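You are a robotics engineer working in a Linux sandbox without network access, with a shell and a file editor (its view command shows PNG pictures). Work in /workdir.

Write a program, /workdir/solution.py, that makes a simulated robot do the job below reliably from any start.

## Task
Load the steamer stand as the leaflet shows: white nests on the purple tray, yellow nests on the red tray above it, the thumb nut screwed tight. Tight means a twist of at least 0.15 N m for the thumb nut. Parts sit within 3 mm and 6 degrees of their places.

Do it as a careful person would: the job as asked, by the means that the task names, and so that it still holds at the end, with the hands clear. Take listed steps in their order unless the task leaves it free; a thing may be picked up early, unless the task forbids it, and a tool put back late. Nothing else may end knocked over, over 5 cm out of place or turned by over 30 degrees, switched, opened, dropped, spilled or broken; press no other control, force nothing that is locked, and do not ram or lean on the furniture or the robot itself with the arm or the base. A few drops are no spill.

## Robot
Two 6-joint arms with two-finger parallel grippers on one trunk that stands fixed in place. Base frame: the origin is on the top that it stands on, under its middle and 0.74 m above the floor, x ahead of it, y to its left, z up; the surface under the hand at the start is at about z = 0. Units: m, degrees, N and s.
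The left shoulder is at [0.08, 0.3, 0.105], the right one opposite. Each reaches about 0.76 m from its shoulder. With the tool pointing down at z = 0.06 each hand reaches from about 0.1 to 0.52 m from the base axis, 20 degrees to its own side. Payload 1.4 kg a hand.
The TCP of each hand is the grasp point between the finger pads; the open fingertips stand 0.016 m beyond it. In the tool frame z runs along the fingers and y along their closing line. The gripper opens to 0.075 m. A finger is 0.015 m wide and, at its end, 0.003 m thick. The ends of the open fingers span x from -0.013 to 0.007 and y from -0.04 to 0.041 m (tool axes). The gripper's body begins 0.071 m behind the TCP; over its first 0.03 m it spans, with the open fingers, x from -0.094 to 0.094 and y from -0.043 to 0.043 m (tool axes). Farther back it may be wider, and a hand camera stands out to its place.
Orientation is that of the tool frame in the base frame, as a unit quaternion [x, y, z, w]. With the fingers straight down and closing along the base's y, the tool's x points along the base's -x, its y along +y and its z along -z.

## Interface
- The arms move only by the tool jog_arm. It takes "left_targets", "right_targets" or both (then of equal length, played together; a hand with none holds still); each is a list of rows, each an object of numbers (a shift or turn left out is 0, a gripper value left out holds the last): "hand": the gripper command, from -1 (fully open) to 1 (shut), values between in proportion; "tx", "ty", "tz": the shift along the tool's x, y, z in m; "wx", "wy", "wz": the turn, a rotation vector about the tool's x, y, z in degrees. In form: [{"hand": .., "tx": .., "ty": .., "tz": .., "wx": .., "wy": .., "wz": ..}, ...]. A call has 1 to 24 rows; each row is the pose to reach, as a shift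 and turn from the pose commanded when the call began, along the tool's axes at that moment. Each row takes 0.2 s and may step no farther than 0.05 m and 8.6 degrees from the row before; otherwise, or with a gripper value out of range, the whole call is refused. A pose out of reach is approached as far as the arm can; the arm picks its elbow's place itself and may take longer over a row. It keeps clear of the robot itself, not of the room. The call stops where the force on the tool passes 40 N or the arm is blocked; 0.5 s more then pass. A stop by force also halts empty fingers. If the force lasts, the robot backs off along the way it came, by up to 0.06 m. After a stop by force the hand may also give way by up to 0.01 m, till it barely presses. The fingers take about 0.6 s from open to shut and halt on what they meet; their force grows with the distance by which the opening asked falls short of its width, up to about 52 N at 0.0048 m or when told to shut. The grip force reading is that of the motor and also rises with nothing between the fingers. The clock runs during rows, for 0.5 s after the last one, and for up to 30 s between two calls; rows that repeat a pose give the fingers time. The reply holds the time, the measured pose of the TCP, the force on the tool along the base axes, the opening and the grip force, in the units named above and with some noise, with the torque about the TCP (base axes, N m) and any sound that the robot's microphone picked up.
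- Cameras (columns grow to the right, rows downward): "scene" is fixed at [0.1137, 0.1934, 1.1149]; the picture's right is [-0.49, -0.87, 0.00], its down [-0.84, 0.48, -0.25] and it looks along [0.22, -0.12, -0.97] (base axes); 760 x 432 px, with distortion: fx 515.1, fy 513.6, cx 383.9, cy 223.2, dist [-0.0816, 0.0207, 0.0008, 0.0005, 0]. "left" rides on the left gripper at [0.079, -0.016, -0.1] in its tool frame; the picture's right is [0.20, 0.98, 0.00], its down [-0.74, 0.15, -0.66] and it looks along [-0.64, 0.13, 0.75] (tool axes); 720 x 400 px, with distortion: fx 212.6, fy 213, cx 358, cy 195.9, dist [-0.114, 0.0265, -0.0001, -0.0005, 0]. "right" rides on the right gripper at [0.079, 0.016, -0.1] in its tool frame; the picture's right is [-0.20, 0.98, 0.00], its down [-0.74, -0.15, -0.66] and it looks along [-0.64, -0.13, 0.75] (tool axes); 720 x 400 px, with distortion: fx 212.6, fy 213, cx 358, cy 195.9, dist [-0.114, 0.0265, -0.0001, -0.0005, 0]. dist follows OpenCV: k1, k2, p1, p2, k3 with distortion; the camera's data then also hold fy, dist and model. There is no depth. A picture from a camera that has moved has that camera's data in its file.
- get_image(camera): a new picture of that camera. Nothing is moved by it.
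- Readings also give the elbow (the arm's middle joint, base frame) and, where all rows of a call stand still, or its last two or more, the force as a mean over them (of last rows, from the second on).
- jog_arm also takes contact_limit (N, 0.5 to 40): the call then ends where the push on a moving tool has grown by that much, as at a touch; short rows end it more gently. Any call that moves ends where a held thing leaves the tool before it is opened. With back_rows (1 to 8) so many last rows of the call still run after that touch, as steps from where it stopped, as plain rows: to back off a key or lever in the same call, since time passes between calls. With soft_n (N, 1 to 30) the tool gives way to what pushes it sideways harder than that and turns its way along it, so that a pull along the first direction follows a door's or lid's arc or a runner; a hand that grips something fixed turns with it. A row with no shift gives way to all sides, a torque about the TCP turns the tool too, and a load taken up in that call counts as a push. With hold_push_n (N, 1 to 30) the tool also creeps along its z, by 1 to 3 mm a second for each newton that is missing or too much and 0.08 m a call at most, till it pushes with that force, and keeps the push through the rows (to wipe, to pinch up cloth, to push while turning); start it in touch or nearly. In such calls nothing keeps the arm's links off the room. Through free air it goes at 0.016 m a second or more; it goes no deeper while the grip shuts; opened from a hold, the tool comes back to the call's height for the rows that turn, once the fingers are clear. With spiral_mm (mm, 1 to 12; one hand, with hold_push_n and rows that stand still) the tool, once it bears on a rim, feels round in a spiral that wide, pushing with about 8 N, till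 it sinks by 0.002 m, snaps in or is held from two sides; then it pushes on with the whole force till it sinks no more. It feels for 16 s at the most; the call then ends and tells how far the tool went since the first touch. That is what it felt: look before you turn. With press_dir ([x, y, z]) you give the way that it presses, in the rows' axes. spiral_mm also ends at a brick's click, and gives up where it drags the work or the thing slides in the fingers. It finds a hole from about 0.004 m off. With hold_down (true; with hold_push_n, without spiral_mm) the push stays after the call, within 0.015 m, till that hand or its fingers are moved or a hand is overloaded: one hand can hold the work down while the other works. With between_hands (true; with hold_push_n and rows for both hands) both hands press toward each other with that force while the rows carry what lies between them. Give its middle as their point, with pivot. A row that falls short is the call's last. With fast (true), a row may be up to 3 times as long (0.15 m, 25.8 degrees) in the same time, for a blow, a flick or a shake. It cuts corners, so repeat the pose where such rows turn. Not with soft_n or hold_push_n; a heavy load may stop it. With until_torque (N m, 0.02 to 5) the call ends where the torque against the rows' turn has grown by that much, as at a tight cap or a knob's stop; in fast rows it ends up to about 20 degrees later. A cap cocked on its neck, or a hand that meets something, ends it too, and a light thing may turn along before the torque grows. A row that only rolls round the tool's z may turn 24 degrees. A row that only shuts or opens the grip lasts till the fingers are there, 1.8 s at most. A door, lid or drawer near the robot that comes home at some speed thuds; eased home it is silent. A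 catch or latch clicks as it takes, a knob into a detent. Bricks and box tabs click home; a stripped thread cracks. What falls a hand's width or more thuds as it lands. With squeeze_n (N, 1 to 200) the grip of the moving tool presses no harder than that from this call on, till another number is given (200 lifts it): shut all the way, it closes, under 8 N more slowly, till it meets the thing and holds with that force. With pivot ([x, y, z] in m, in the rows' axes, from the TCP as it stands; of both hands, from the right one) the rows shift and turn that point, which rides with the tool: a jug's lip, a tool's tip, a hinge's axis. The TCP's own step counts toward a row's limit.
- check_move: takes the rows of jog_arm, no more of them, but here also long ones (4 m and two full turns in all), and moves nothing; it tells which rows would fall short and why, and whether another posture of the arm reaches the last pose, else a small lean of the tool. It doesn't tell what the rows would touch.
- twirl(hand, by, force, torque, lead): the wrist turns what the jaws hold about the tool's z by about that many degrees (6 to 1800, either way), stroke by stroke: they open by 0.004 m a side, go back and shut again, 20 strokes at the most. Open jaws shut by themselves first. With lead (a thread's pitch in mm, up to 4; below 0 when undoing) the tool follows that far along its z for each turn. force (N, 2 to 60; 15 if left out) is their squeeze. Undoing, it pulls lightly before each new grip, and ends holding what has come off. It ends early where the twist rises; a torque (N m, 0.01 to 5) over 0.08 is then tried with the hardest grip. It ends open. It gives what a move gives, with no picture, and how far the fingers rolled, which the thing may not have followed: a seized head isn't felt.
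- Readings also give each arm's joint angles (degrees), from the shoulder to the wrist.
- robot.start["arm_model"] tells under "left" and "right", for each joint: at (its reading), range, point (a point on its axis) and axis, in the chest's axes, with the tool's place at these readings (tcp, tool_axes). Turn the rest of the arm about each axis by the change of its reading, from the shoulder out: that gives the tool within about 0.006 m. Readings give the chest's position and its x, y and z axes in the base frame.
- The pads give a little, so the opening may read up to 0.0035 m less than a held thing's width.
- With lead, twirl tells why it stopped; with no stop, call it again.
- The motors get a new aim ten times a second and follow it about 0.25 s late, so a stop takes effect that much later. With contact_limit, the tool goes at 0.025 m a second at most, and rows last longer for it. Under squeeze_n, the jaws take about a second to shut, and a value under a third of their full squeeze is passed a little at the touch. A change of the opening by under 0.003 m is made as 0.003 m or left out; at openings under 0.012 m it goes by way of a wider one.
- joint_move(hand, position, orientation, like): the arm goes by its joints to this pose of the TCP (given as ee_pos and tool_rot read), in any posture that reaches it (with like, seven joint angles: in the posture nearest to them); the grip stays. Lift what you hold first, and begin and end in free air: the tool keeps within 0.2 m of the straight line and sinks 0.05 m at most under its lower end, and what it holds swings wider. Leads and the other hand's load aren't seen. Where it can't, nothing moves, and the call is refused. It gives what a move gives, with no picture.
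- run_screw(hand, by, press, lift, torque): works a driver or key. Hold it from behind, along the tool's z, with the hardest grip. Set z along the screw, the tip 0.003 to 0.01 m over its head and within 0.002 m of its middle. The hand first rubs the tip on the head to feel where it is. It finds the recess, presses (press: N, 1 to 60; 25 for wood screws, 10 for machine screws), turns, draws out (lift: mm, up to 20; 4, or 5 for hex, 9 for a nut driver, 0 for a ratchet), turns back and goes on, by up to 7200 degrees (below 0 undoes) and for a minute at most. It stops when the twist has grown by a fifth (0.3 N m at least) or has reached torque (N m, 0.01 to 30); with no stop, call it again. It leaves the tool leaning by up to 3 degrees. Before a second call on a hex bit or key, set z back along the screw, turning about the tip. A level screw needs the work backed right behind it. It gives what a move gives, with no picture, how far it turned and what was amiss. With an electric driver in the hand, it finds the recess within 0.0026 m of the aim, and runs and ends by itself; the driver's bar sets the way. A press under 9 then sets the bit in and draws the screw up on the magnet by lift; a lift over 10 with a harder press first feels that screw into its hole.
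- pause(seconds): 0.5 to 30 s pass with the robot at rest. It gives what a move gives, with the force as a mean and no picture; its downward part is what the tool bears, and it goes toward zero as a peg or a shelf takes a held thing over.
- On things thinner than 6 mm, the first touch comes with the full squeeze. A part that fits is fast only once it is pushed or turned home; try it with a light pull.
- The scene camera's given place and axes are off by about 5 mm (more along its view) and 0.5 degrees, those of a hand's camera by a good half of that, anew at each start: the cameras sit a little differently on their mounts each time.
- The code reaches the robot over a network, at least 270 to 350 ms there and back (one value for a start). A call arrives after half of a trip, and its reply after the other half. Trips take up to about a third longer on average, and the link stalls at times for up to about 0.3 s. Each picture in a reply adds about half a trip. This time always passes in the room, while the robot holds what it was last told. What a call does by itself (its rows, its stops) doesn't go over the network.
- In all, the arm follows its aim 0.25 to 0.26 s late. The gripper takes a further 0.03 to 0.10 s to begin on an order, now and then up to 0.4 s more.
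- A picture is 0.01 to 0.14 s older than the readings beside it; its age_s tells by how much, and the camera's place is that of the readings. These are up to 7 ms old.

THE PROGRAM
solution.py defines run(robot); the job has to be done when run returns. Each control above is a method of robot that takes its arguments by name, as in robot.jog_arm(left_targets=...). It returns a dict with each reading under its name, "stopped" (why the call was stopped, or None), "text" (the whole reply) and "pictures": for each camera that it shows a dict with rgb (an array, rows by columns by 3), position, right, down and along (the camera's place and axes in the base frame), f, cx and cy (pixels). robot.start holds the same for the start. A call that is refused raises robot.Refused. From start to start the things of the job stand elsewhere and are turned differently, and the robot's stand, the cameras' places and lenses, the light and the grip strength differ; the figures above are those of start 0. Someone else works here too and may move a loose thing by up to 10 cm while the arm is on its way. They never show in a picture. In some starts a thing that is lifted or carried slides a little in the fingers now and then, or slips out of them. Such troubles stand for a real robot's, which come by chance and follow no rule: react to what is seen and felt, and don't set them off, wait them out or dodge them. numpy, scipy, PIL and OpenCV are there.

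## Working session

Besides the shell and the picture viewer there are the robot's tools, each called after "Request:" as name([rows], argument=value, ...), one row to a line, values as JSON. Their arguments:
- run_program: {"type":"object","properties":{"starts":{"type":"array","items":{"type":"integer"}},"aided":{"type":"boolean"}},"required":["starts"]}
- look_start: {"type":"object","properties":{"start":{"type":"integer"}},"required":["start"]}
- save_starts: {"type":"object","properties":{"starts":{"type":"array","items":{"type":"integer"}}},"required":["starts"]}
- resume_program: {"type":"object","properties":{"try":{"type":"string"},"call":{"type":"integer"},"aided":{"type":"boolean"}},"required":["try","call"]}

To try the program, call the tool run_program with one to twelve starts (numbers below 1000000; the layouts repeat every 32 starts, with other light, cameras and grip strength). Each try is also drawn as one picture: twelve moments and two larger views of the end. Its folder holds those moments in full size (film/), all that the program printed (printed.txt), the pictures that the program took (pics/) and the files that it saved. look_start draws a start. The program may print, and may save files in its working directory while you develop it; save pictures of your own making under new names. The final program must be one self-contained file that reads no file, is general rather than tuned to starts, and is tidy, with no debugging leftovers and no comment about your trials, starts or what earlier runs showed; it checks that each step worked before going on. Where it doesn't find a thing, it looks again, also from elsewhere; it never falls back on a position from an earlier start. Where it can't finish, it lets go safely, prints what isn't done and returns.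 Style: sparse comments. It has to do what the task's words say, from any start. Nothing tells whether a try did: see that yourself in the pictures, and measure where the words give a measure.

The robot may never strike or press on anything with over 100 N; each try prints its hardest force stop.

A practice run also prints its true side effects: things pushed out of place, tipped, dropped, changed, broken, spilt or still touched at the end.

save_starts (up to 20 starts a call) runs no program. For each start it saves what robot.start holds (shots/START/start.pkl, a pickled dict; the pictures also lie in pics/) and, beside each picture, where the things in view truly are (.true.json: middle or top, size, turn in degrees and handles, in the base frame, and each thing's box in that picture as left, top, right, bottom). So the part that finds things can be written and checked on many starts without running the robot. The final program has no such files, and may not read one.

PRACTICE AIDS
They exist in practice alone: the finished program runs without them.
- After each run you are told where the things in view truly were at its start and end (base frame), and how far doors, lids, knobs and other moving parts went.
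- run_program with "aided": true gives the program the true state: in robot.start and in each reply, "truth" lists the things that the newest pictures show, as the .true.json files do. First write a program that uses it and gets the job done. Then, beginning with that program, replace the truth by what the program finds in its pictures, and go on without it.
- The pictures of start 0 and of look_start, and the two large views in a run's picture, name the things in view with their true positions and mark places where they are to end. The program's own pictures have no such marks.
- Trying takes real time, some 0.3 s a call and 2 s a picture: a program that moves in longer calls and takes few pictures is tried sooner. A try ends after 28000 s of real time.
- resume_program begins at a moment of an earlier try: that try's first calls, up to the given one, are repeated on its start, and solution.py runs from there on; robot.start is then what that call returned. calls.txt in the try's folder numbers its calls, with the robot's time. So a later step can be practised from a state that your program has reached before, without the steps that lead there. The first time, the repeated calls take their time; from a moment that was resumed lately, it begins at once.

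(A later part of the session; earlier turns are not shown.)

```bash
cd /workdir && cat src/a_geo.py src/b_arm.py
```

```text
"""Load the steamer stand: purple tray, white nests, red tray, yellow nests, thumb nut.

The arms' readings are only roughly true, so the program keeps a model of their errors and
fits it, together with the places of the parts, to everything that the cameras measure.
"""
import itertools

import cv2
import numpy as np
from scipy.optimize import linear_sum_assignment
from scipy.spatial.transform import Rotation

DEG = np.pi / 180
UP = np.array([0., 0., 1.])

# Sizes of the parts, in m. Each part's frame lies in the middle of its underside.
TRAY_R, TRAY_H, RIM_Z, FLOOR_R, FLOOR_Z, HUB_R = .098, .05, .0135, .094, .005, .0135
POCKET_AT, RING_IN, RING_OUT, RING_Z = .058, .029, .0338, .0088
DISC_R, DISC_Z, POST_HALF, POST_Z, STUD_R, STUD_Z = .08, .032, .006, .1245, .004, .148
NEST_R, NEST_H = .028, .018
NUT_R, NUT_H, THREAD_Z = .017, .024, .139
WIDE_OPEN = .075
NAMES = {'stand': 'stand', 'purple': 'purple tray', 'white': 'white nest', 'red': 'red tray',
         'yellow': 'yellow nest', 'nut': 'thumb nut'}


class Trouble(Exception):
    """A step did not work; it may be tried again."""


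class OutOfReach(Trouble):
    """An arm cannot get to a pose."""


class Resisted(Trouble):
    """A turn has met the torque at which it was to end."""


# ---------------------------------------------------------------- geometry

def norm(v):
    return np.linalg.norm(v, axis=-1)


def unit(v):
    return v / (norm(v)[..., None] + 1e-12)


def vec(*parts):
    return np.stack(np.broadcast_arrays(*parts), -1).astype(float)


def polar(angle):
    return vec(np.cos(angle), np.sin(angle), 0)


def wrap(angle, period=2 * np.pi):
    return (angle + period / 2) % period - period / 2


def motion(shift, turn=(0., 0., 0.)):
    """4 x 4 poses from shifts and rotation vectors."""
    shift, turn = np.broadcast_arrays(np.asarray(shift, float), np.asarray(turn, float))
    T = np.tile(np.eye(4), shift.shape[:-1] + (1, 1))
    T[..., :3, :3] = Rotation.from_rotvec(turn.reshape(-1, 3).copy()).as_matrix().reshape(shift.shape + (3,))
    T[..., :3, 3] = shift
    return T


def twist(T):
    """Shift and rotation vector of poses that turn by well under half a turn."""
    sine = vec(T[..., 2, 1] - T[..., 1, 2], T[..., 0, 2] - T[..., 2, 0], T[..., 1, 0] - T[..., 0, 1]) / 2
    angle = np.arctan2(norm(sine), (T[..., 0, 0] + T[..., 1, 1] + T[..., 2, 2] - 1) / 2)
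    return np.concatenate([T[..., :3, 3], unit(sine) * angle[..., None]], -1)


def inverse(T):
    out = T.copy()
    out[..., :3, :3] = np.swapaxes(T[..., :3, :3], -1, -2)
    out[..., :3, 3:] = -out[..., :3, :3] @ T[..., :3, 3:]
    return out


def apply(T, points):
    return points @ np.swapaxes(T[..., :3, :3], -1, -2) + (T[..., None, :3, 3] if T.ndim > 2 else T[:3, 3])


def from_axes(place, axes):
    return motion(place, Rotation.from_matrix(np.array(axes, float).T).as_rotvec())


def upright(place, yaw=0.):
    return motion(place, vec(0, 0, yaw))


def yaw_of(T):
    return np.arctan2(T[..., 1, 0], T[..., 0, 0])


def heading_of(tool):
    return np.arctan2(-tool[..., 0, 1], tool[..., 1, 1])


def bearing_of(v):
    return np.arctan2(v[..., 1], v[..., 0])


def lean_of(T):
    return np.arccos(np.clip(T[..., 2, 2], -1, 1))


def tool_pose(place, heading, tilt):
    """Fingers down, tilted toward `heading` about their level closing line; the camera trails."""
    return upright(place, heading) @ motion(np.zeros(3), vec(0, np.pi - np.asarray(tilt), 0))


def raised(T, height):
    return motion(vec(0, 0, height)) @ T


def distance_to(points, a, b):
    share = (((points - a) * (b - a)).sum(-1) / norm(b - a) ** 2).clip(0, 1)
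    return norm(points - a - share[..., None] * (b - a))


def gap_to(centres, radii, cylinder):
    x, y, radius, bottom, top = cylinder
    side = np.hypot(centres[..., 0] - x, centres[..., 1] - y) - radius
    over = np.maximum(centres[..., 2] - top, bottom - centres[..., 2])
    return np.hypot(side.clip(0), over.clip(0)) + np.maximum(side, over).clip(None, 0) - radii


def grid(*axes):
    return [a.ravel() for a in np.meshgrid(*axes, indexing='ij')]


# ---------------------------------------------------------------- arms

JOINTS = [0, 1, 3, 4, 5, 6]
# Spread of an arm's errors: joint offsets, sag of four joints, base pose, camera mount.
ARM_SPREAD = np.r_[[2.5 * DEG] * 6, .015, .015, .15, .15, [.007] * 3, [.8 * DEG] * 3, [.003] * 3, [.3 * DEG] * 3]
# How far friction makes each joint trail its aim, more per kg m that it bears, and how far a tray weighs it down.
LAG, LAG_GROWTH = np.array([.5, .38, .95, .38, .68, .65]) * DEG, np.array([0, .8, 0, 3.9, 17, 0]) * DEG
DROOP, TRAY_DROOP = np.array([0, .12, .08, .1, 0, 0]) * DEG, np.array([0, .2, .15, .4, 0, 0]) * DEG


def hand_spheres(width, side):
    """Spheres (x, y, z, radius) that fill the hand, in the tool frame."""
    out = []
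    for z in (.014, .009, .003, -.004, -.012, -.021, -.031, -.042, -.053):
        r = np.interp(z, [-.05, -.03, .016], [.012, .007, .0015])
        back = np.interp(z, [-.061, -.05, -.034, -.014, .016], [-.094, -.065, -.045, -.024, -.006])
        for x in np.linspace(back + r, .006 - r, 2 + int((.006 - back - 2 * r) / max(.007, 1.3 * r))):
            out += [(x, s * (width / 2 + r), z, r) for s in (-1, 1)]
    half = max(.032, width / 2 + .016)
    out += [(x, y, -.075, .013) for x in np.linspace(-.082, -.005, 6) for y in np.linspace(-half, half, 7)]
    out += [(-.044, 0, z, .033) for z in (-.1, -.125, -.15, -.175)] + [(-.08, 0, -.1, .018)]
    out += [(x, -.013 * side, -.105, .007) for x in np.linspace(-.01, .055, 7)]
    return np.array(out + [(.079, -.016 * side, -.1, .016), (.085, -.017 * side, -.114, .021)])


class Arm:
    """One arm: kinematics with and without its errors, and moves that allow for joint friction."""

    def __init__(self, robot, name):
        start, model = robot.start, robot.start['arm_model'][name]
        self.robot, self.name, self.side = robot, name, 1 if name == 'left' else -1
        self.at = np.array(model['at'])[JOINTS] * DEG
        self.low, self.high = np.array(model['range'])[JOINTS].T * DEG
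        self.points = np.array(model['point'])[JOINTS] + start['chest position']
        self.axes = unit(np.array(model['axis'])[JOINTS])
        self.screws = np.zeros((6, 4, 4))
        self.screws[:, :3, :3] = np.cross(np.eye(3), self.axes[:, None])
        self.screws[:, :3, 3] = np.cross(self.points, self.axes)
        self.flange = from_axes(np.add(model['tcp'], start['chest position']), model['tool_axes'])
        self.mount = inverse(self.flange) @ camera_pose(start['pictures'][name])
        self.base = self.points[0] * [1, 1, 0]
        self.errors, self.drag, self.gains = np.zeros(len(ARM_SPREAD)), np.zeros((2, 6)), np.ones(3, np.float32)
        self.q, self.aim, self.adrift = self.at.copy(), self.at.copy(), True
        self.width, self.reply, self.load, self.hold = start[name + '_width'], start, None, None

    def burden(self, q):
        """The arm's weight as a torque on each joint, in kg m."""
        at, along = self.joints(self.links(q))
        masses = np.stack([at[..., 1:3, :].mean(-2), at[..., 2:4, :].mean(-2), at[..., 4, :], at[..., 5, :]], -2)
        levers = masses[..., None, :, :] - at[..., None, :]
        borne = np.triu(np.ones((6, 4)), -1) * [1.5, 1, .9, .7]
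        return (np.cross((levers * borne[..., None]).sum(-2), -UP) * along).sum(-1)

    def links(self, q, errors=None):
        if errors is not None:
            q = q + errors[..., :6] + self.burden(q) * (errors[..., 6:10] @ np.eye(4, 6, 1))
            T = motion(self.points[0] + errors[..., 10:13], errors[..., 13:16]) @ motion(-self.points[0])
        else:
            T = np.eye(4)
        out = []
        for i, screw in enumerate(self.screws):
            angle = (q[..., i] - self.at[i])[..., None, None]
            T = T @ (np.eye(4) + np.sin(angle) * screw + (1 - np.cos(angle)) * (screw @ screw))
            out.append(T)
        return np.stack(out, -3)

    def joints(self, links):
        turn = links[..., :3, :3]
        return (turn @ self.points[..., None])[..., 0] + links[..., :3, 3], (turn @ self.axes[..., None])[..., 0]

    def read_pose(self, q):
        return self.links(q)[..., 5, :, :] @ self.flange

    def tool(self, q=None):
        return self.links(self.q if q is None else q, self.errors)[..., 5, :, :] @ self.flange

    def eye(self, q, errors=None):
        errors = self.errors if errors is None else errors
        return self.links(q, errors)[..., 5, :, :] @ self.flange @ self.lens(errors)

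    def lens(self, errors=None):
        errors = self.errors if errors is None else errors
        return motion(errors[..., 16:19]) @ self.mount @ motion(np.zeros(3), errors[..., 19:])

    def sensitivity(self, q, pose):
        """A pose in the camera's frame, and how that changes with the arm's errors."""
        varied = self.errors + 1e-5 * np.eye(len(self.errors) + 1, len(self.errors), -1)
        seen = inverse(self.eye(q[..., None, :], varied)) @ pose[..., None, :, :]
        change = twist(inverse(seen[..., :1, :, :]) @ seen[..., 1:, :, :])
        return seen[..., 0, :, :], np.swapaxes(change, -1, -2) / 1e-5

    def jacobian(self, links, point):
        at, along = self.joints(links)
        return np.swapaxes(np.concatenate([np.cross(along, point[..., None, :] - at), along], -1), -1, -2)

    def solve(self, goal, q=None, true=True, margin=3 * DEG):
        """Joint readings at which the tool is at `goal`, and whether there are any."""
        low, high = self.low + margin, self.high - margin
        low[2] += 3 * margin
        if q is None:
            bearing = bearing_of(goal[..., :3, 3] - self.base)
            roll = wrap(heading_of(goal) - bearing)
            q = vec(bearing * np.sign(self.axes[0, 2]), .3, 1.4, 1, np.pi / 2, roll * np.sign(self.axes[5, 2]))
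        q = np.clip(np.broadcast_to(q, goal.shape[:-2] + (6,)), low, high)
        for _ in range(16):
            links = self.links(q, self.errors if true else None)
            T = links[..., 5, :, :] @ self.flange
            miss = np.concatenate([(goal - T)[..., :3, 3], twist(goal @ inverse(T))[..., 3:]], -1)
            if np.abs(miss).max() < 1e-5:
                break
            J = self.jacobian(links, T[..., :3, 3])
            Jt = np.swapaxes(J, -1, -2)
            step = np.linalg.solve(Jt @ J + 1e-4 * np.eye(6), Jt @ miss[..., None])[..., 0]
            q = np.clip(q + step / np.maximum(1, np.abs(step).max(-1, keepdims=True) / .5), low, high)
        return q, np.abs(miss).max(-1) < 5e-4

    def hand(self, width=None, load=None):
        hand = hand_spheres(self.width if width is None else width, self.side)
        return hand if load is None else np.vstack([load, hand])

    def own_gap(self, q, hand, errors=None):
        """Least gap between these spheres of the hand and the arm's own foot, shoulder and links."""
        links = self.links(q, errors)
        at, _ = self.joints(links)
        centres, radii = apply(links[..., 5, :, :] @ self.flange, hand[:, :3]), hand[:, 3]
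        foot = norm((np.abs(centres - self.base) - [.052, .052, .055]).clip(0)) - radii
        turret = gap_to(centres, radii, (*self.base[:2], .052, 0, .137))
        shoulder, elbow, wrist = (at[..., i:i + 1, :] for i in (1, 2, 3))
        front, bend = shoulder + .018 * unit((shoulder - self.base) * [1, 1, 0]), .66 * shoulder + .34 * elbow
        upper = np.minimum(distance_to(centres, front, bend), distance_to(centres, bend, elbow)) - radii - .032
        fore = distance_to(centres[..., -1:, :], elbow, wrist) - .06
        return np.minimum(np.minimum(foot, turret), np.minimum(upper, fore)).min(-1)

    def spheres(self, q, width=None, load=None):
        """Centres and radii of spheres round the hand, its load and the arm."""
        links = self.links(q, self.errors)
        hand = self.hand(width, load)
        at, _ = self.joints(links)
        share = np.linspace(0, 1, 7)[:, None]
        limbs = [at[..., i:i + 1, :] * (1 - share) + at[..., i + 1:i + 2, :] * share for i in (2, 1)]
        centres = [apply(links[..., 5, :, :] @ self.flange, hand[:, :3]), at[..., 4:5, :]] + limbs
        return np.concatenate(centres, -2), np.r_[hand[:, 3], [.04] * 15]

    def call(self, control, **arguments):
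        try:
            reply = self.reply = getattr(self.robot, control)(**arguments)
        except self.robot.Refused as refusal:
            raise Trouble(f'the {self.name} arm refused: {refusal}') from None
        read = motion(reply[self.name + '_ee_pos'], Rotation.from_quat(reply[self.name + '_tool_rot']).as_rotvec())
        self.q = self.solve(read, np.array(reply[self.name + '_joint angles'])[JOINTS] * DEG, False, -DEG)[0]
        self.width = reply[self.name + '_width']
        return reply

    def find_aim(self):
        """Rows count from the commanded pose, which only a joint move sets outright."""
        self.aim = np.clip(self.q, self.low + DEG, self.high - DEG)
        T = self.read_pose(self.aim)
        self.call('joint_move', hand=self.name, position=T[:3, 3].tolist(),
                  orientation=Rotation.from_matrix(T[:3, :3]).as_quat().tolist())
        self.adrift = False

    def send(self, aims, width=None, **options):
        chain = np.vstack([self.aim, np.clip(aims, self.low + .3 * DEG, self.high - .3 * DEG)])
        counts = 1 + (self.lengths(chain) / .049).astype(int)
        aims = np.vstack([np.linspace(a, b, n + 1)[1:] for a, b, n in zip(chain, chain[1:], counts)])
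        hand = {} if width is None else {'hand': float(np.clip(1 - 2 * width / WIDE_OPEN, -1, 1))}
        for batch in np.split(aims, range(24, len(aims), 24)):
            T = inverse(self.read_pose(self.aim)) @ self.read_pose(batch)
            steps = np.c_[T[:, :3, 3], Rotation.from_matrix(T[:, :3, :3]).as_rotvec(degrees=True)]
            rows = [dict(zip(('tx', 'ty', 'tz', 'wx', 'wy', 'wz'), step.tolist()), **hand) for step in steps]
            before = self.q.copy()  #D
            reply = self.call('jog_arm', **{self.name + '_targets': rows}, **options)
            DEV['moves'].append((len(DEV['log']), self.name, before, batch, self.q.copy(), self.load and self.load.kind, self.drag.copy(), sys._getframe(1).f_code.co_name))  #D
            self.aim = batch[-1]
            why = reply['stopped'] or next((key for key in reply if 'out of reach' in key), None)
            if why:
                self.aim, self.adrift = self.q.copy(), True
                raise (Resisted if 'torque grew' in why else Trouble)(f'the {self.name} arm stopped: {why}')

    def ahead(self, q, way=0):
        """The aim that keeps the joints going that way (1 or -1) at q; with 0, friction alone holds them."""
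        droop = DROOP + TRAY_DROOP * bool(self.load and self.load.is_tray)
        lag = LAG + LAG_GROWTH * np.abs(self.burden(q)) + self.drag.mean(0)
        return q - droop + (self.drag[0] - self.drag[1]) / 2 + way * lag

    def learn_drag(self, goal, way, rate):
        miss = np.clip((goal - self.q) * way, -.4 * DEG, .4 * DEG)
        self.drag = np.clip(self.drag + rate * miss * np.array([way > .9, way < -.9]), -.6 * DEG, .8 * DEG)

    def follow(self, path, speed, width=None, free=True, **options):
        """Run along closely spaced joint values, at no more than `speed` (m/s, at each of them)."""
        steps = self.lengths(path) + 1e-6
        speed = np.broadcast_to(speed, len(path))
        run = np.r_[0, np.cumsum(steps)]
        bound = np.r_[.02, speed[1:-1], .02] ** 2
        pace = np.sqrt((bound + .6 * np.abs(run - run[:, None])).min(1))
        times = np.r_[0, np.cumsum(2 * steps / (pace[1:] + pace[:-1]))]
        if times[-1] > 4.2 and len(path) > 2:
            half = int(np.clip(np.searchsorted(times, times[-1] / 2), 1, len(path) - 2))
            self.follow(path[:half + 1], speed[:half + 1], width, False, **options)
            return self.follow(path[half:], speed[half:], width, free, **options)
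        count = min(21, int(np.ceil(times[-1] / .2)))
        ticks = np.linspace(0, times[-1], count + 1)
        Q = np.stack([np.interp(ticks, times, column) for column in path.T], 1)
        rate = np.diff(Q, axis=0)
        ways = np.clip(np.cumsum(rate[:1], 0) / (.1 * DEG), -1, 1)
        for change in rate[1:]:
            ways = np.vstack([ways, np.clip(ways[-1] + change / (.1 * DEG), -1, 1)])
        lead = np.vstack([rate[1:], np.zeros(6)]) * [0, 0, 0, 1, 1, 1]
        aims = self.ahead(Q[1:], ways) + lead
        self.send(np.vstack([aims, aims[-1], self.ahead(Q[-1])]), width, **options)
        if free:
            self.learn_drag(Q[-1], ways[-1] * (np.abs(rate[-3:].sum(0)) > .3 * DEG), .2)

    def lengths(self, path):
        T = self.read_pose(path)
        step = twist(inverse(T[..., :-1, :, :]) @ T[..., 1:, :, :])
        joints = np.abs(np.diff(path, axis=-2)).max(-1)
        return np.maximum(norm(step[..., :3]), np.maximum(.36 * norm(step[..., 3:]), .25 * joints))

    def line(self, goal, count=None):
        """Joint values along the straight way from here to a pose."""
        here = self.tool()
        turn = twist(inverse(here) @ goal)[3:]
        share = np.linspace(0, 1, count or 3 + int(norm((goal - here)[:3, 3]) / .004 + norm(turn) / DEG))[:, None]
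        T = motion(share * (goal - here)[:3, 3]) @ here @ motion(np.zeros(3), share * turn)
        path, reached = self.solve(T, self.q, margin=.5 * DEG)
        if not reached[2:].all():
            raise OutOfReach(f'the {self.name} arm cannot reach there')
        return path

    def glide(self, goal, speed=.05, width=None, free=True):
        self.follow(self.line(goal), speed, width, free)

    def nudge(self, change):
        way, goal = np.sign(change), self.q + change
        self.send([self.ahead(goal, way)] * 3 + [self.ahead(goal)])
        self.learn_drag(goal, way, .5)

    def lowered(self, q, point, height):
        """q with the shoulder alone turned until `point` of the tool is at that height."""
        q = q.copy()
        for _ in range(3):
            links = self.links(q, self.errors)
            place = apply(links[5] @ self.flange, point)
            q[1] += (height - place[2]) / self.jacobian(links, place)[2, 1]
        return q

    def glide_shoulder(self, angle):
        """Turn the shoulder alone, slowly, while friction holds the other joints."""
        way = np.sign(angle - self.q[1]) * np.eye(6)[1]
        path = np.linspace(self.q, self.q + way * abs(angle - self.q[1]), 7)[1:]
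        self.send([*self.ahead(path, way), self.ahead(path[-1], way), self.ahead(path[-1])])

    def hover(self, goal, lift):
        """Go to where the shoulder alone will lower the tool by `lift` to the goal."""
        q = self.solve(goal, self.q, margin=DEG)[0]
        self.glide(self.tool(self.lowered(q, np.zeros(3), goal[2, 3] + lift)))

    def settle(self, goal, point, within, hovering=False, tries=6):
        """Bring `point` of the tool to where it is at `goal`, within (across, height, angle).

        The large joints move in jerks, so the wrist takes up what they leave. When hovering, the
        hand stays up, at a spot from which the shoulder alone will lower it to the goal.
        """
        target = apply(goal, point)
        scale = 1 / np.repeat(within, [2, 1, 3])
        for _ in range(tries):
            q = self.lowered(self.q, point, target[2]) if hovering else self.q
            links = self.links(q, self.errors)
            T = links[5] @ self.flange
            miss = np.r_[target - apply(T, point), twist(goal @ inverse(T))[3:]] * scale
            note('   settle', miss)  #D
            if max(norm(miss[:2]), abs(miss[2]), norm(miss[3:])) < 1:
                return
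            J = self.jacobian(links, apply(T, point)) * scale[:, None]
            jerk = np.array([.15, 0 if hovering else .15, .25, .1, .1, .1]) * DEG * norm(J.T) + .1
            options = []
            for chosen in map(np.array, itertools.product([False, True], repeat=6)):
                change = np.zeros(6)
                change[chosen] = np.linalg.lstsq(J[:, chosen], miss, rcond=None)[0]
                options.append((np.sum((miss - J @ change) ** 2) + np.sum(jerk[chosen] ** 2), change))
            change = min(options, key=lambda option: option[0])[1] * [1, not hovering, 1, 1, 1, 1]
            if not change.any():
                return
            self.nudge(change / max(1, np.abs(change).max() / (3 * DEG)))

    def rest(self):
        self.send([self.ahead(self.q)])

    def grip(self, width, squeeze=None):
        self.send([self.aim], width, **({} if squeeze is None else {'squeeze_n': squeeze}))
```

```bash
cd /workdir && cat src/e_room.py src/f_eyes.py
```

```text
# ---------------------------------------------------------------- clearance and routes

RADII = {'purple': TRAY_R, 'red': TRAY_R, 'stand': DISC_R, 'white': NEST_R, 'yellow': NEST_R, 'nut': NUT_R}
SHAPES = {'stand': [(DISC_R, DISC_Z), (.0085, .128), (STUD_R, STUD_Z)], 'nut': [(NUT_R, NUT_H)],
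          **dict.fromkeys(('purple', 'red'), [(TRAY_R, RIM_Z), (HUB_R, TRAY_H)]),
          **dict.fromkeys(('white', 'yellow'), [(NEST_R, NEST_H)])}
LEAFLET_HALF, LEAFLET_DEPTH = .21, .2
MAP_X, MAP_Y, MAP_STEP = np.arange(-.2, .95, .005), np.arange(-1, 1, .005), .005


class Part:
    def __init__(self, kind, pose):
        self.kind, self.pose, self.home, self.mark = kind, pose, pose[:3, 3], None
        self.radius, self.is_tray = RADII[kind], kind in ('purple', 'red')
        self.seat, self.held, self.stray, self.square, self.last_seen = None, None, False, 0., -np.inf

    @property
    def place(self):
        return self.pose[:3, 3]

    def cylinders(self):
        x, y, z = self.place
        return [(x, y, radius, z, z + height) for radius, height in SHAPES[self.kind]]

    def spheres(self, held):
        """Spheres round the part when it has the pose `held` in the tool frame."""
        r = .007 if self.is_tray else .009
        count = int(self.radius * 500) + 4
        centres = (self.radius - r) * polar(np.arange(count) * 2 * np.pi / count) + r * UP
        if self.is_tray:
            centres = np.vstack([centres, centres[::3] * [.55, .55, 1]])
        return np.c_[apply(held, centres), np.full(len(centres), r)]


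def signed_distance(mask):
    inside, outside = (cv2.distanceTransform(m.astype(np.uint8), cv2.DIST_L2, 3).clip(0, 200) for m in (mask, ~mask))
    return (outside - inside) * MAP_STEP


def looked_up(field, points):
    rows = np.clip((points[..., 0] - MAP_X[0]) / MAP_STEP + .5, 0, len(MAP_X) - 1).astype(int)
    columns = np.clip((points[..., 1] - MAP_Y[0]) / MAP_STEP + .5, 0, len(MAP_Y) - 1).astype(int)
    return field[rows, columns]


def leaflet_feet(paper):
    """Poses of the middles of the long, straight edges at which table gives way to paper."""
    depths, sides = np.arange(.3, .75, MAP_STEP), np.arange(-1, 1, MAP_STEP)

    def steps(yaw):
        turned = looked_up(paper, apply(upright(np.zeros(3), yaw), vec(depths[:, None], sides, 0)))
        strips = cv2.blur(turned, (int(2 * LEAFLET_HALF / MAP_STEP), 3), borderType=cv2.BORDER_CONSTANT)
        return strips[4:] - strips[:-4]

    yaw = max(np.arange(-60, 60) * DEG, key=lambda yaw: steps(yaw).max())
    score, feet = steps(yaw), []
    while score.max() > .35:
        i, j = np.unravel_index(score.argmax(), score.shape)
        feet.append(upright(np.zeros(3), yaw) @ motion([depths[i + 2], sides[j], 0]))
        score[:, np.abs(sides - sides[j]) < 1.6 * LEAFLET_HALF] = 0
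    return feet


class Room:
    """What the arms must keep clear of."""

    def __init__(self, arms):
        self.arms, self.parts = arms, []
        self.clutter, self.leaflets = np.ones((len(MAP_X), len(MAP_Y)), np.float32), []

    def chart(self, views):
        """Note what is neither table nor part: standing leaflets, and clutter of unknown height."""
        def measure(rgb):
            red, green, blue = np.moveaxis(blur(rgb, .7) + 2, -1, 0)
            odd = np.hypot((green / red - .85) / .15, (blue / red - .63) / .18) + (red < 45)
            return odd.clip(0, 1), ((blue / red - .7) / .12).clip(0, 1) * ((blue - 70) / 50).clip(0, 1)

        covers = [(x, y, r + .02, 0, top) for part in self.parts for x, y, r, _, top in part.cylinders()]
        odd, paper, valid = fused(views, vec(MAP_X[:, None], MAP_Y, 0), measure, covers)
        odd = cv2.morphologyEx((valid & (odd > .55)).astype(np.uint8), cv2.MORPH_OPEN, np.ones((3, 3)))
        self.clutter = signed_distance(cv2.morphologyEx(odd, cv2.MORPH_CLOSE, np.ones((11, 11))) > 0)
        self.leaflets = leaflet_feet(paper * valid)

    def obstacles(self, arm, without=(), alone=False):
        """Cylinders round everything, less the flat bodies of `without`, and the other arm if `alone`."""
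        other = self.arms['left' if arm.name == 'right' else 'right']
        found = [c for part in self.parts if part is not arm.load for c in part.cylinders()[part in without:]]
        found += [(0, 0, .05, 0, 2), (*other.base[:2], .06, 0, .16)]
        if alone:
            return found
        centres, radii = other.spheres(other.q)
        big = radii > .02
        found += [(x, y, r + .015, z - r - .015, z + r + .015) for (x, y, z), r in zip(centres[big], radii[big])]
        x, y, z = other.tool()[:3, 3]
        return found + [(x, y, .07, z - .04, z + .08)]

    def leaflet_gap(self, points):
        """The gap to the leaflets, which lean back, and to the wall at their backs."""
        gap = np.ones(points.shape[:-1])
        for pose in self.leaflets:
            depth, along, height = np.moveaxis(apply(inverse(pose), points), -1, 0)
            outside = vec(.33 * height - .94 * depth, np.abs(along) - LEAFLET_HALF - .005, height - .27)
            gap = np.minimum(gap, norm(outside.clip(0)) + outside.max(-1).clip(None, 0))
            gap = np.minimum(gap, LEAFLET_DEPTH - depth + .1 * (np.abs(along) - .4).clip(0))
        return gap

    def clearance(self, arm, q, width=None, load=None, without=(), table=0., alone=False):
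        """Least gap (m) at each posture; the gap to the table counts as wider by `table`."""
        centres, radii = arm.spheres(q, width, load)
        height = centres[..., 2]
        gap = (height - radii + table).min(-1)
        low, high = centres.min(-2) - .1, centres.max(-2) + .1
        for cylinder in self.obstacles(arm, without, alone):
            x, y, radius, bottom, top = cylinder
            near = (low < [x + radius, y + radius, top]).all(-1) & (high > [x - radius, y - radius, bottom]).all(-1)
            if near.any():
                gap[near] = np.minimum(gap[near], gap_to(centres[near], radii, cylinder).min(-1))
        gap = np.minimum(gap, (self.leaflet_gap(centres) - radii).min(-1))
        clutter = np.maximum(looked_up(self.clutter, centres), height - .11) - radii
        gap = np.minimum(gap, clutter[..., :-7].min(-1).clip(.009))
        # The arm refuses to come near itself going by its readings, and must not truly touch itself either.
        near = norm(centres[..., :-15, :2] - arm.base[:2]).min(-1) < .2
        if near.any():
            read = arm.own_gap(q[near], arm.hand(width)) - .005
            true = arm.own_gap(q[near], arm.hand(width, load), arm.errors) + .005
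            gap[near] = np.minimum(gap[near], np.minimum(read, true))
        return gap

    def route(self, arm, goal, width):
        """Closely spaced joint values from the arm's posture to `goal` and the clearance along them, or None."""
        part = arm.load
        load = None if part is None else part.spheres(part.held)
        ends = np.array([arm.q, goal])
        nodes = np.vstack([ends, self.waypoints(arm, ends)])

        def judge(Q):
            gap = self.clearance(arm, Q, width, load, table=-.02 if part is None else 0)
            T = arm.tool(Q)
            strain = 1 + ((.035 - gap).clip(0) / .009) ** 2
            if part is not None:
                strain += (lean_of(T @ part.held) / (8 * DEG)) ** 2 + 8 * T[:, 2, 3]
            return gap, strain

        gaps, strains = judge(nodes)
        least = min(.006, gaps[:2].min() - .002)
        keep = (gaps > max(least, .008)) | (np.arange(len(nodes)) < 2)
        nodes, strains = nodes[keep], strains[keep]
        span = (np.abs(nodes[:, None] - nodes) * [.4, .4, .3, .25, .2, .1]).max(-1)
        costs = span * np.minimum(strains[:, None], strains) + .03
        legs = {}
        for _ in range(250):
            stops = cheapest(costs)
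            fresh = [leg for leg in zip(stops, stops[1:]) if leg not in legs]
            if not fresh:
                break
            for a, b in fresh:
                Q = np.linspace(nodes[a], nodes[b], 3 + int(span[a, b] / .006))
                gap, strain = judge(Q)
                legs[a, b], legs[b, a] = (Q, gap), (Q[::-1], gap[::-1])
                costs[a, b] = costs[b, a] = span[a, b] * strain.mean() + .03 if gap.min() > least else np.inf
        else:
            stops = cheapest(np.where([[(a, b) in legs for b in range(len(nodes))] for a in range(len(nodes))], costs, np.inf))
        if not stops:
            return None
        path, gap = (np.concatenate([legs[leg][i][:-1] for leg in zip(stops, stops[1:])]) for i in (0, 1))
        gap[np.cumsum([0] + [len(legs[leg][1]) - 1 for leg in zip(stops, stops[1:-1])])] *= .4
        return np.vstack([path, goal]), np.r_[gap, 0]

    def waypoints(self, arm, ends):
        """Postures above, behind and between the two ends of a route."""
        T = arm.tool(ends)
        headings = heading_of(T)
        tilts = np.arctan2((T[:, :3, 2] * polar(headings)).sum(1), -T[:, 2, 2])
        out = T[:, :3, 3] * [1, 1, 0] - arm.base
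        bearings = bearing_of(out)
        rolls = wrap(headings - bearings)
        end, lift, back, more = grid([0, 1], [.03, .07, .13], [0, .07], [0, 15 * DEG])
        above = tool_pose(T[end, :3, 3] + lift[:, None] * UP - back[:, None] * unit(out[end]), headings[end], tilts[end] + more)
        share, reach, height, aside = np.random.default_rng(0).uniform([-.2, .16, .07, -.25], [1.2, .5, .27, .25], (150, 4)).T
        bearing, part = np.interp(share, [0, 1], bearings) + aside, share.clip(0, 1)
        tilt = np.interp(part, [0, 1], tilts)
        tilt = np.maximum(tilt, (height - .15) * 3 + (reach - .3).clip(0) * 1.8) if arm.load is None or not arm.load.is_tray else tilt
        between = tool_pose(arm.base + reach[:, None] * polar(bearing) + height[:, None] * UP,
                            bearing + np.interp(part, [0, 1], rolls) * (np.arange(150) % 3 > 0), tilt)
        q, reached = arm.solve(np.vstack([above, between]))
        return q[reached][:90]


def cheapest(costs):
    """The cheapest chain of nodes from the first to the second, or an empty list."""
    total, before = costs[0].copy(), np.zeros(len(costs), int)
    total[0] = 0
    for _ in range(5):
        through = total[:, None] + costs
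        better = through.min(0) < total
        before, total = np.where(better, through.argmin(0), before), np.minimum(through.min(0), total)
    stops = [1] if np.isfinite(total[1]) else []
    while stops and stops[0] != 0:
        stops.insert(0, int(before[stops[0]]))
    return stops


# ---------------------------------------------------------------- finding things

WANTED = {'stand': 1, 'purple': 1, 'red': 1, 'white': 4, 'yellow': 4, 'nut': 1}
TABLE_MIDDLE = np.array([.3, 0, 0])
LARGE = ('stand', 'purple', 'red')
LEAST_SCORES = {'stand': .45, 'purple': .25, 'red': .25}
# Bearings and rolls of the raised hand at which its camera sees all of its side of the table.
LOOKOUTS = np.array([(75, 100), (30, 100), (-25, 100), (-55, -80), (-10, -80), (35, -80)]) * DEG


class Cell:
    """The robot with what it knows of the table: looking, measuring and getting about."""

    def __init__(self, robot):
        self.robot = robot
        self.arms = {name: Arm(robot, name) for name in ('left', 'right')}
        self.survey = Survey(self.arms.values())
        self.room = Room(self.arms)
        self.parts, self.stack, self.span = self.room.parts, [], [-.3, .3]
        self.false_alarms, self.mishaps, self.fallen = [], [], set()
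        self.dice, self.looks = np.random.default_rng(0), 0

    def all_of(self, kind):
        return [part for part in self.parts if part.kind == kind]

    def loose(self, kind):
        return [part for part in self.all_of(kind) if part.seat is None]

    def top(self):
        """The uppermost tray on the stand, or the bare stand."""
        return (self.all_of('stand') + [part for part in self.stack if part.is_tray])[-1]

    def update(self):
        """Let all parts follow the survey, the stack that they lie on, or the hand that holds them."""
        for part in self.parts:
            if part.mark is not None:
                part.pose = part.mark.pose
        for tray in reversed([part for part in self.stack if part.is_tray]):
            tray.seat.base.pose = tray.pose @ inverse(tray.seat.offset)
        for part in self.stack:
            part.pose = part.seat.pose
        for arm in self.arms.values():
            if arm.load is not None:
                arm.load.held = arm.lens() @ arm.hold
                arm.load.pose = arm.tool() @ arm.load.held

    def other(self, arm):
        return self.arms['left' if arm.name == 'right' else 'right']

    def look(self, arm):
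        picture = self.robot.get_image(camera=arm.name)['pictures'][arm.name]
        arm.q = arm.solve(camera_pose(picture) @ inverse(arm.mount), arm.q, False, -DEG)[0]
        view = View(arm, picture)
        self.looks += 1
        self.update()
        for each in self.arms.values():
            centres, radii = each.spheres(each.q)
            view.cover(centres, radii + (.001 if each is arm else .012))
            view.cover(each.base + vec(0, np.linspace(-.08, .08, 5), 0), [.05] * 5)
        view.cover(vec(0, 0, np.linspace(0, .3, 9)), [.05] * 9)
        return view

    def look_from(self, arm, q):
        self.travel(arm, q, WIDE_OPEN)
        arm.rest()
        return self.look(arm)

    def look_round(self):
        """Pictures of the whole table, from high up."""
        views = []
        for arm in self.arms.values():
            self.park(self.other(arm))
            postures = [self.raised_posture(arm, *lookout) for lookout in arm.side * LOOKOUTS]
            gaps = self.room.clearance(arm, np.array(postures), WIDE_OPEN)
            mine = [self.look_from(arm, q) for q, gap in zip(postures, gaps) if gap > min(.02, .9 * gaps.max())]
            change = wood_gains(mine)
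            arm.gains *= change
            for view in mine:
                view.rgb *= change
            views += mine
        return views

    def covers(self, part):
        """Cylinders that may hide the edges of this part."""
        found = [(x, y, radius + .002, bottom, top + .001) for other in self.parts if other is not part
                 for x, y, radius, bottom, top in other.cylinders() if top > part.place[2] + FLOOR_Z + .003]
        if part.is_tray or part.kind == 'stand':
            x, y, radius, bottom, top = part.cylinders()[1]
            found.append((x, y, radius + .002, bottom, top))
        return found

    def match(self, view, part, guess, spans):
        """A good fit of the part's outline, starting from `guess`, or None."""
        doubt = self.survey.doubt(view, guess) + part.stray * np.array([0, 0, .003, .07, .07, 0])
        spread = np.r_[.015, .015, 2 * doubt[2] + .001, 2 * doubt[3:5] + .5 * DEG, .1 if part.is_tray else .001]
        before, part.pose = part.pose, guess
        fit = view.fit(part.kind, guess, spread, spans, self.covers(part))
        if part.is_tray and part.seat and fit.sought < 50:
            fit = view.fit('laden', guess, spread, spans, self.covers(part))
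        part.pose = before
        miss = twist(inverse(guess) @ view.pose @ fit.pose)
        sound = fit.good(.62 if part.kind == 'nut' else .55, 35 if part.is_tray else 27)
        note('match', view.arm.name, part.kind, fit.found, fit.sought, miss[:3] * 1000, miss[3:] / DEG, sound)  #D
        return fit if sound and (np.abs(miss) < 3 * spread + [0, 0, .001, 2 * DEG, 2 * DEG, 0]).all() else None

    def guesses(self, view, part, reach, level):
        """Rough poses for a part that may have been moved, the nearest first."""
        rivals = [other.place for other in self.all_of(part.kind) if other is not part and other.held is None]
        poses = [pose for score, pose in spot([view], part.kind, part.place, reach, level) if score > .3]
        poses = sorted(poses, key=lambda pose: norm(pose[:3, 3] - part.place))[:4]
        for pose in poses + [part.pose] * (part.radius <= NEST_R):
            turn = wrap(yaw_of(pose) - yaw_of(part.pose), np.pi / 2) if part.is_tray else 0
            guess = upright(pose[:3, 3], yaw_of(part.pose) + turn)
            if part.radius <= NEST_R:
                guess = view.snap(part.kind, guess)
            if all(norm((guess[:3, 3] - rival)[:2]) > part.radius for rival in rivals):
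                yield guess

    def measure(self, view, part, reach=.14):
        """Find the part in the view, near where it was. Gives how far off it was, or None."""
        level = part.seat.height if part.seat else part.place[2] * part.stray
        fit = self.match(view, part, part.pose, (4, 3, 2, 2)) if part.seat or part.mark or part.stray else None
        for guess in [] if fit else self.guesses(view, part, reach, level):
            fit = self.match(view, part, guess, (6, 4, 3, 2, 2))
            if fit:
                break
        if fit is None:
            return None
        seen, part.last_seen = view.pose @ fit.pose, self.looks
        off = norm((seen - part.pose)[:2, 3])
        if part.stray:
            part.pose, part.stray = seen, seen[2, 3] > .003 or lean_of(seen) > (3 if part.is_tray else 8) * DEG
            level = 0.
        if not part.stray:
            slack = part.mark and .003 + 3 * norm(self.survey.doubt(view, seen, part.mark)[:2])
            if part.mark is None or norm((seen - part.mark.pose)[:2, 3]) > slack * max(1, norm(fit.pose[:3, 3]) / .25):
                part.mark = Mark(seen, level)
            self.survey.add(view, part.mark, fit)
        self.update()
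        note('measured', view.arm.name, part.kind, 'off %.1f' % (off * 1000), 'from %.2f' % norm(fit.pose[:3, 3]), 'mark', part.mark and self.survey.marks.index(part.mark), against_truth(self, part))  #D
        return off

    def missing(self, kinds=WANTED):
        return [kind for kind in kinds if len(self.all_of(kind)) < WANTED[kind]]

    def is_free(self, part):
        """Whether a part can lie there: within reach, and clear of the others unless one has fallen."""
        others = [other for other in self.parts if other.kind == part.kind or not part.place[2]
                  and (other.seat or not {part.kind, other.kind} & self.fallen)]
        apart = all(norm((part.place - other.place)[:2]) > other.radius + part.radius - .012 for other in others)
        reach = min(norm(part.place - arm.base) for arm in self.arms.values())
        return apart and .06 < reach < .7 and part.place[0] > .03 and self.room.leaflet_gap(part.place) > 0

    def worth(self, kind, score, place):
        """A find counts for less where a closer look has failed, and far from the stand, where other work lies."""
        failed = sum(kind == k and norm(place - p) < .03 for k, p in self.false_alarms)
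        far = max([norm(place - stand.place) - (.3 if kind == 'nut' else .45) for stand in self.all_of('stand')] + [0])
        return score - .2 * failed - min(.4, 1.5 * far)

    def scan(self, views, kinds=WANTED, former=()):
        """Add the likeliest finds in these views for the missing parts, which may still be at their former places."""
        for kind in self.missing(kinds):
            covers = [cylinder for part in self.parts for cylinder in part.cylinders()]
            spots = spot(views, kind, TABLE_MIDDLE, .8, 0., covers)
            if self.stack and kind in self.fallen & {'white', 'yellow'}:
                spots += spot(views, kind, self.top().place, TRAY_R, self.top().place[2] + .007)
            finds = [(self.worth(kind, score, pose[:3, 3]), Part(kind, pose)) for score, pose in spots]
            finds += [(LEAST_SCORES.get(kind, .5) + .01, part) for part in former if part.kind == kind]
            for score, part in sorted(finds, key=lambda find: -find[0]):
                score > .33 and note('find', kind, '%.2f' % score, self.is_free(part), against_truth(self, part))  #D
                if score > LEAST_SCORES.get(kind, .35) and self.missing([kind]) and self.is_free(part):
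                    part.stray = kind in self.fallen
                    self.parts.append(part)

    def measure_large(self, views):
        """Measure the stand and the trays in all views, the nearest first. Gives those that none showed."""
        large = [part for part in self.parts if part.kind in LARGE and not part.stray
                 and not any(tray.is_tray and tray.seat.base is part for tray in self.stack)]
        sights = sorted(itertools.product(views, large), key=lambda sight: (
            not sight[1].is_tray, norm(sight[1].place - sight[0].pose[:3, 3])))
        seen = []
        for view, part in sights:
            if self.in_sight(view, part, .55) and self.measure(view, part) is not None:
                seen.append(part)
                for each in views:
                    each.pose = each.arm.eye(each.q)
        return [part for part in large if part not in seen]

    def take_stock(self):
        """Find everything anew that is not on the stand."""
        views = self.look_round()
        former = [part for part in self.parts if not (part.seat or part.stray or part.kind in LARGE)]
        self.parts[:] = [part for part in self.parts if part not in former]
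        self.scan(views, LARGE)
        gone = [part for part in self.measure_large(views) if not part.seat]
        if gone:
            self.parts[:] = [part for part in self.parts if part not in gone]
            self.scan(views, LARGE, gone)
        self.room.chart(views)
        self.scan(views, WANTED, former)
        self.room.chart(views)
        sides = [part.place[1] + way * part.radius for part in self.parts for way in (-1, 1)] + self.span
        self.span = [min(sides), max(sides)]

    def search(self, kinds):
        """Look for what is missing of these kinds, from high up and then from closer by."""
        if self.missing(kinds):
            self.take_stock()
        for arm in self.arms.values():
            for bearing, reach in itertools.product((-45, 0, 45, -85), (.42, .2)):
                if not self.missing(kinds):
                    return
                self.park(self.other(arm))
                q = self.viewpoints(arm, arm.base + reach * polar(arm.side * bearing * DEG), .25, .35)
                if len(q):
                    self.scan([self.look_from(arm, q[np.abs(q - arm.q).max(1).argmin()])], kinds)
        if self.missing(kinds):
            self.false_alarms.clear()
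            raise Trouble(f'the {NAMES[self.missing(kinds)[0]]} is not to be found')

    def travel(self, arm, goal, width=None, short=0.):
        """Go to a posture by a clear way, or stop `short` of it."""
        if arm.adrift:
            arm.find_aim()
        if norm(goal - arm.q) > .5 * DEG:
            self.update()
            route = self.room.route(arm, goal, max(width or 0, arm.width))
            if route is None:
                self.mishaps.append((arm, goal))
                raise OutOfReach(f'there is no clear way for the {arm.name} arm')
            path, gap = route
            note('travel', arm.name, len(path), 'gap %.1f' % (gap[1:-1].min() * 1000))  #D
            places = arm.read_pose(path)[:, :3, 3]
            count = np.flatnonzero(np.r_[True, norm(places - places[-1]) >= short])[-1]
            if count > 2:
                arm.follow(path[:count], np.clip(.02 + 5 * gap[:count], .04, .19), width)

    def raised_posture(self, arm, bearing, roll=0.):
        pose = tool_pose(arm.base + .26 * polar(bearing) + .27 * UP, bearing, 30 * DEG)
        return arm.solve(pose @ upright(np.zeros(3), roll))[0]

    def park(self, arm):
        q = self.raised_posture(arm, arm.side * 95 * DEG)
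        if np.abs(q - arm.q).max() > 4 * DEG:
            self.travel(arm, q, WIDE_OPEN)

    def rise(self):
        """Take both hands straight up from where they start."""
        for arm in self.arms.values():
            arm.find_aim()
            place = arm.tool()[:3, 3]
            out = unit(place * [1, 1, 0] - arm.base)
            arm.glide(tool_pose(place * [1, 1, 0] + .02 * out + .25 * UP, bearing_of(out), 28 * DEG), .12, WIDE_OPEN)
            arm.follow(np.linspace(arm.q, self.raised_posture(arm, arm.side * 95 * DEG), 60), .22)

    def viewpoints(self, arm, target, near=.17, far=.27, count=400):
        """Clear postures from which the hand camera has the target in free sight."""
        bearing = bearing_of(target - arm.base)
        turn, tilt, roll, down, aside, distance = self.dice.uniform(
            [-1, -.1, -.6, .15, -.3, near], [1, .8, .6, .5, .3, far], (count, 6)).T
        T = tool_pose(np.zeros(3), bearing + turn, tilt) @ upright(np.zeros(3), roll)
        sight = apply(arm.mount, unit(vec(aside, -down - .15, 1)) * distance[:, None])
        T[:, :3, 3] = target - (T[:, :3, :3] @ sight[..., None])[..., 0]
        q, reached = arm.solve(T, margin=6 * DEG)
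        q = q[reached & (T[:, 2, 3] > .09)]
        if not len(q):
            return q
        gap = self.room.clearance(arm, q, WIDE_OPEN)
        q = q[gap > np.clip(.7 * gap.max(), .015, .03)]
        blockers = [c for c in self.room.obstacles(arm) if norm(target[:2] - c[:2]) > .01 or c[3] > STUD_Z]
        return q[[not hidden(target[None] + .01 * UP, eye, blockers)[0] for eye in arm.eye(q)[:, :3, 3]]] if len(q) else q

    def watch(self, arm, part):
        """Look at a part from low down and afar. Gives how far off it was, or None if there is no such view."""
        for _ in range(4):
            q = self.viewpoints(arm, part.place + .02 * UP, .26, .42)
            if not len(q):
                continue
            try:
                view = self.look_from(arm, q[(np.abs(q - arm.q).max(1) + 6 * arm.eye(q)[:, 2, 3]).argmin()])
            except OutOfReach:
                continue
            if (off := self.measure(view, part)) is not None:
                return off

    def calibrate(self, arm):
        """Look at the trays from the postures about which least is known, then at the stand, which both arms see."""
        trays, done = self.all_of('purple') + self.all_of('red'), 0
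        self.park(self.other(arm))
        for _ in range(12):
            best = None
            for tray in trays:
                q = self.viewpoints(arm, tray.place)
                if len(q):
                    doubt = self.survey.novelty(arm, q, tray.pose) / (1 + .4 * np.abs(q - arm.q).max(1))
                    if best is None or doubt.max() > best[0]:
                        best = doubt.max(), q[doubt.argmax()]
            if best is None:
                break
            view = self.look_from(arm, best[1])
            seen = [self.measure(view, tray) for tray in trays if self.in_sight(view, tray, .36)]
            done += any(off is not None for off in seen)
            if done == 6:
                self.watch(arm, self.top())
                return
        raise Trouble(f'the {arm.name} camera did not see the trays')

    def in_sight(self, view, part, within):
        return norm(part.place - view.pose[:3, 3]) < within and view.shows(view.pixels(part.place), 40)
```

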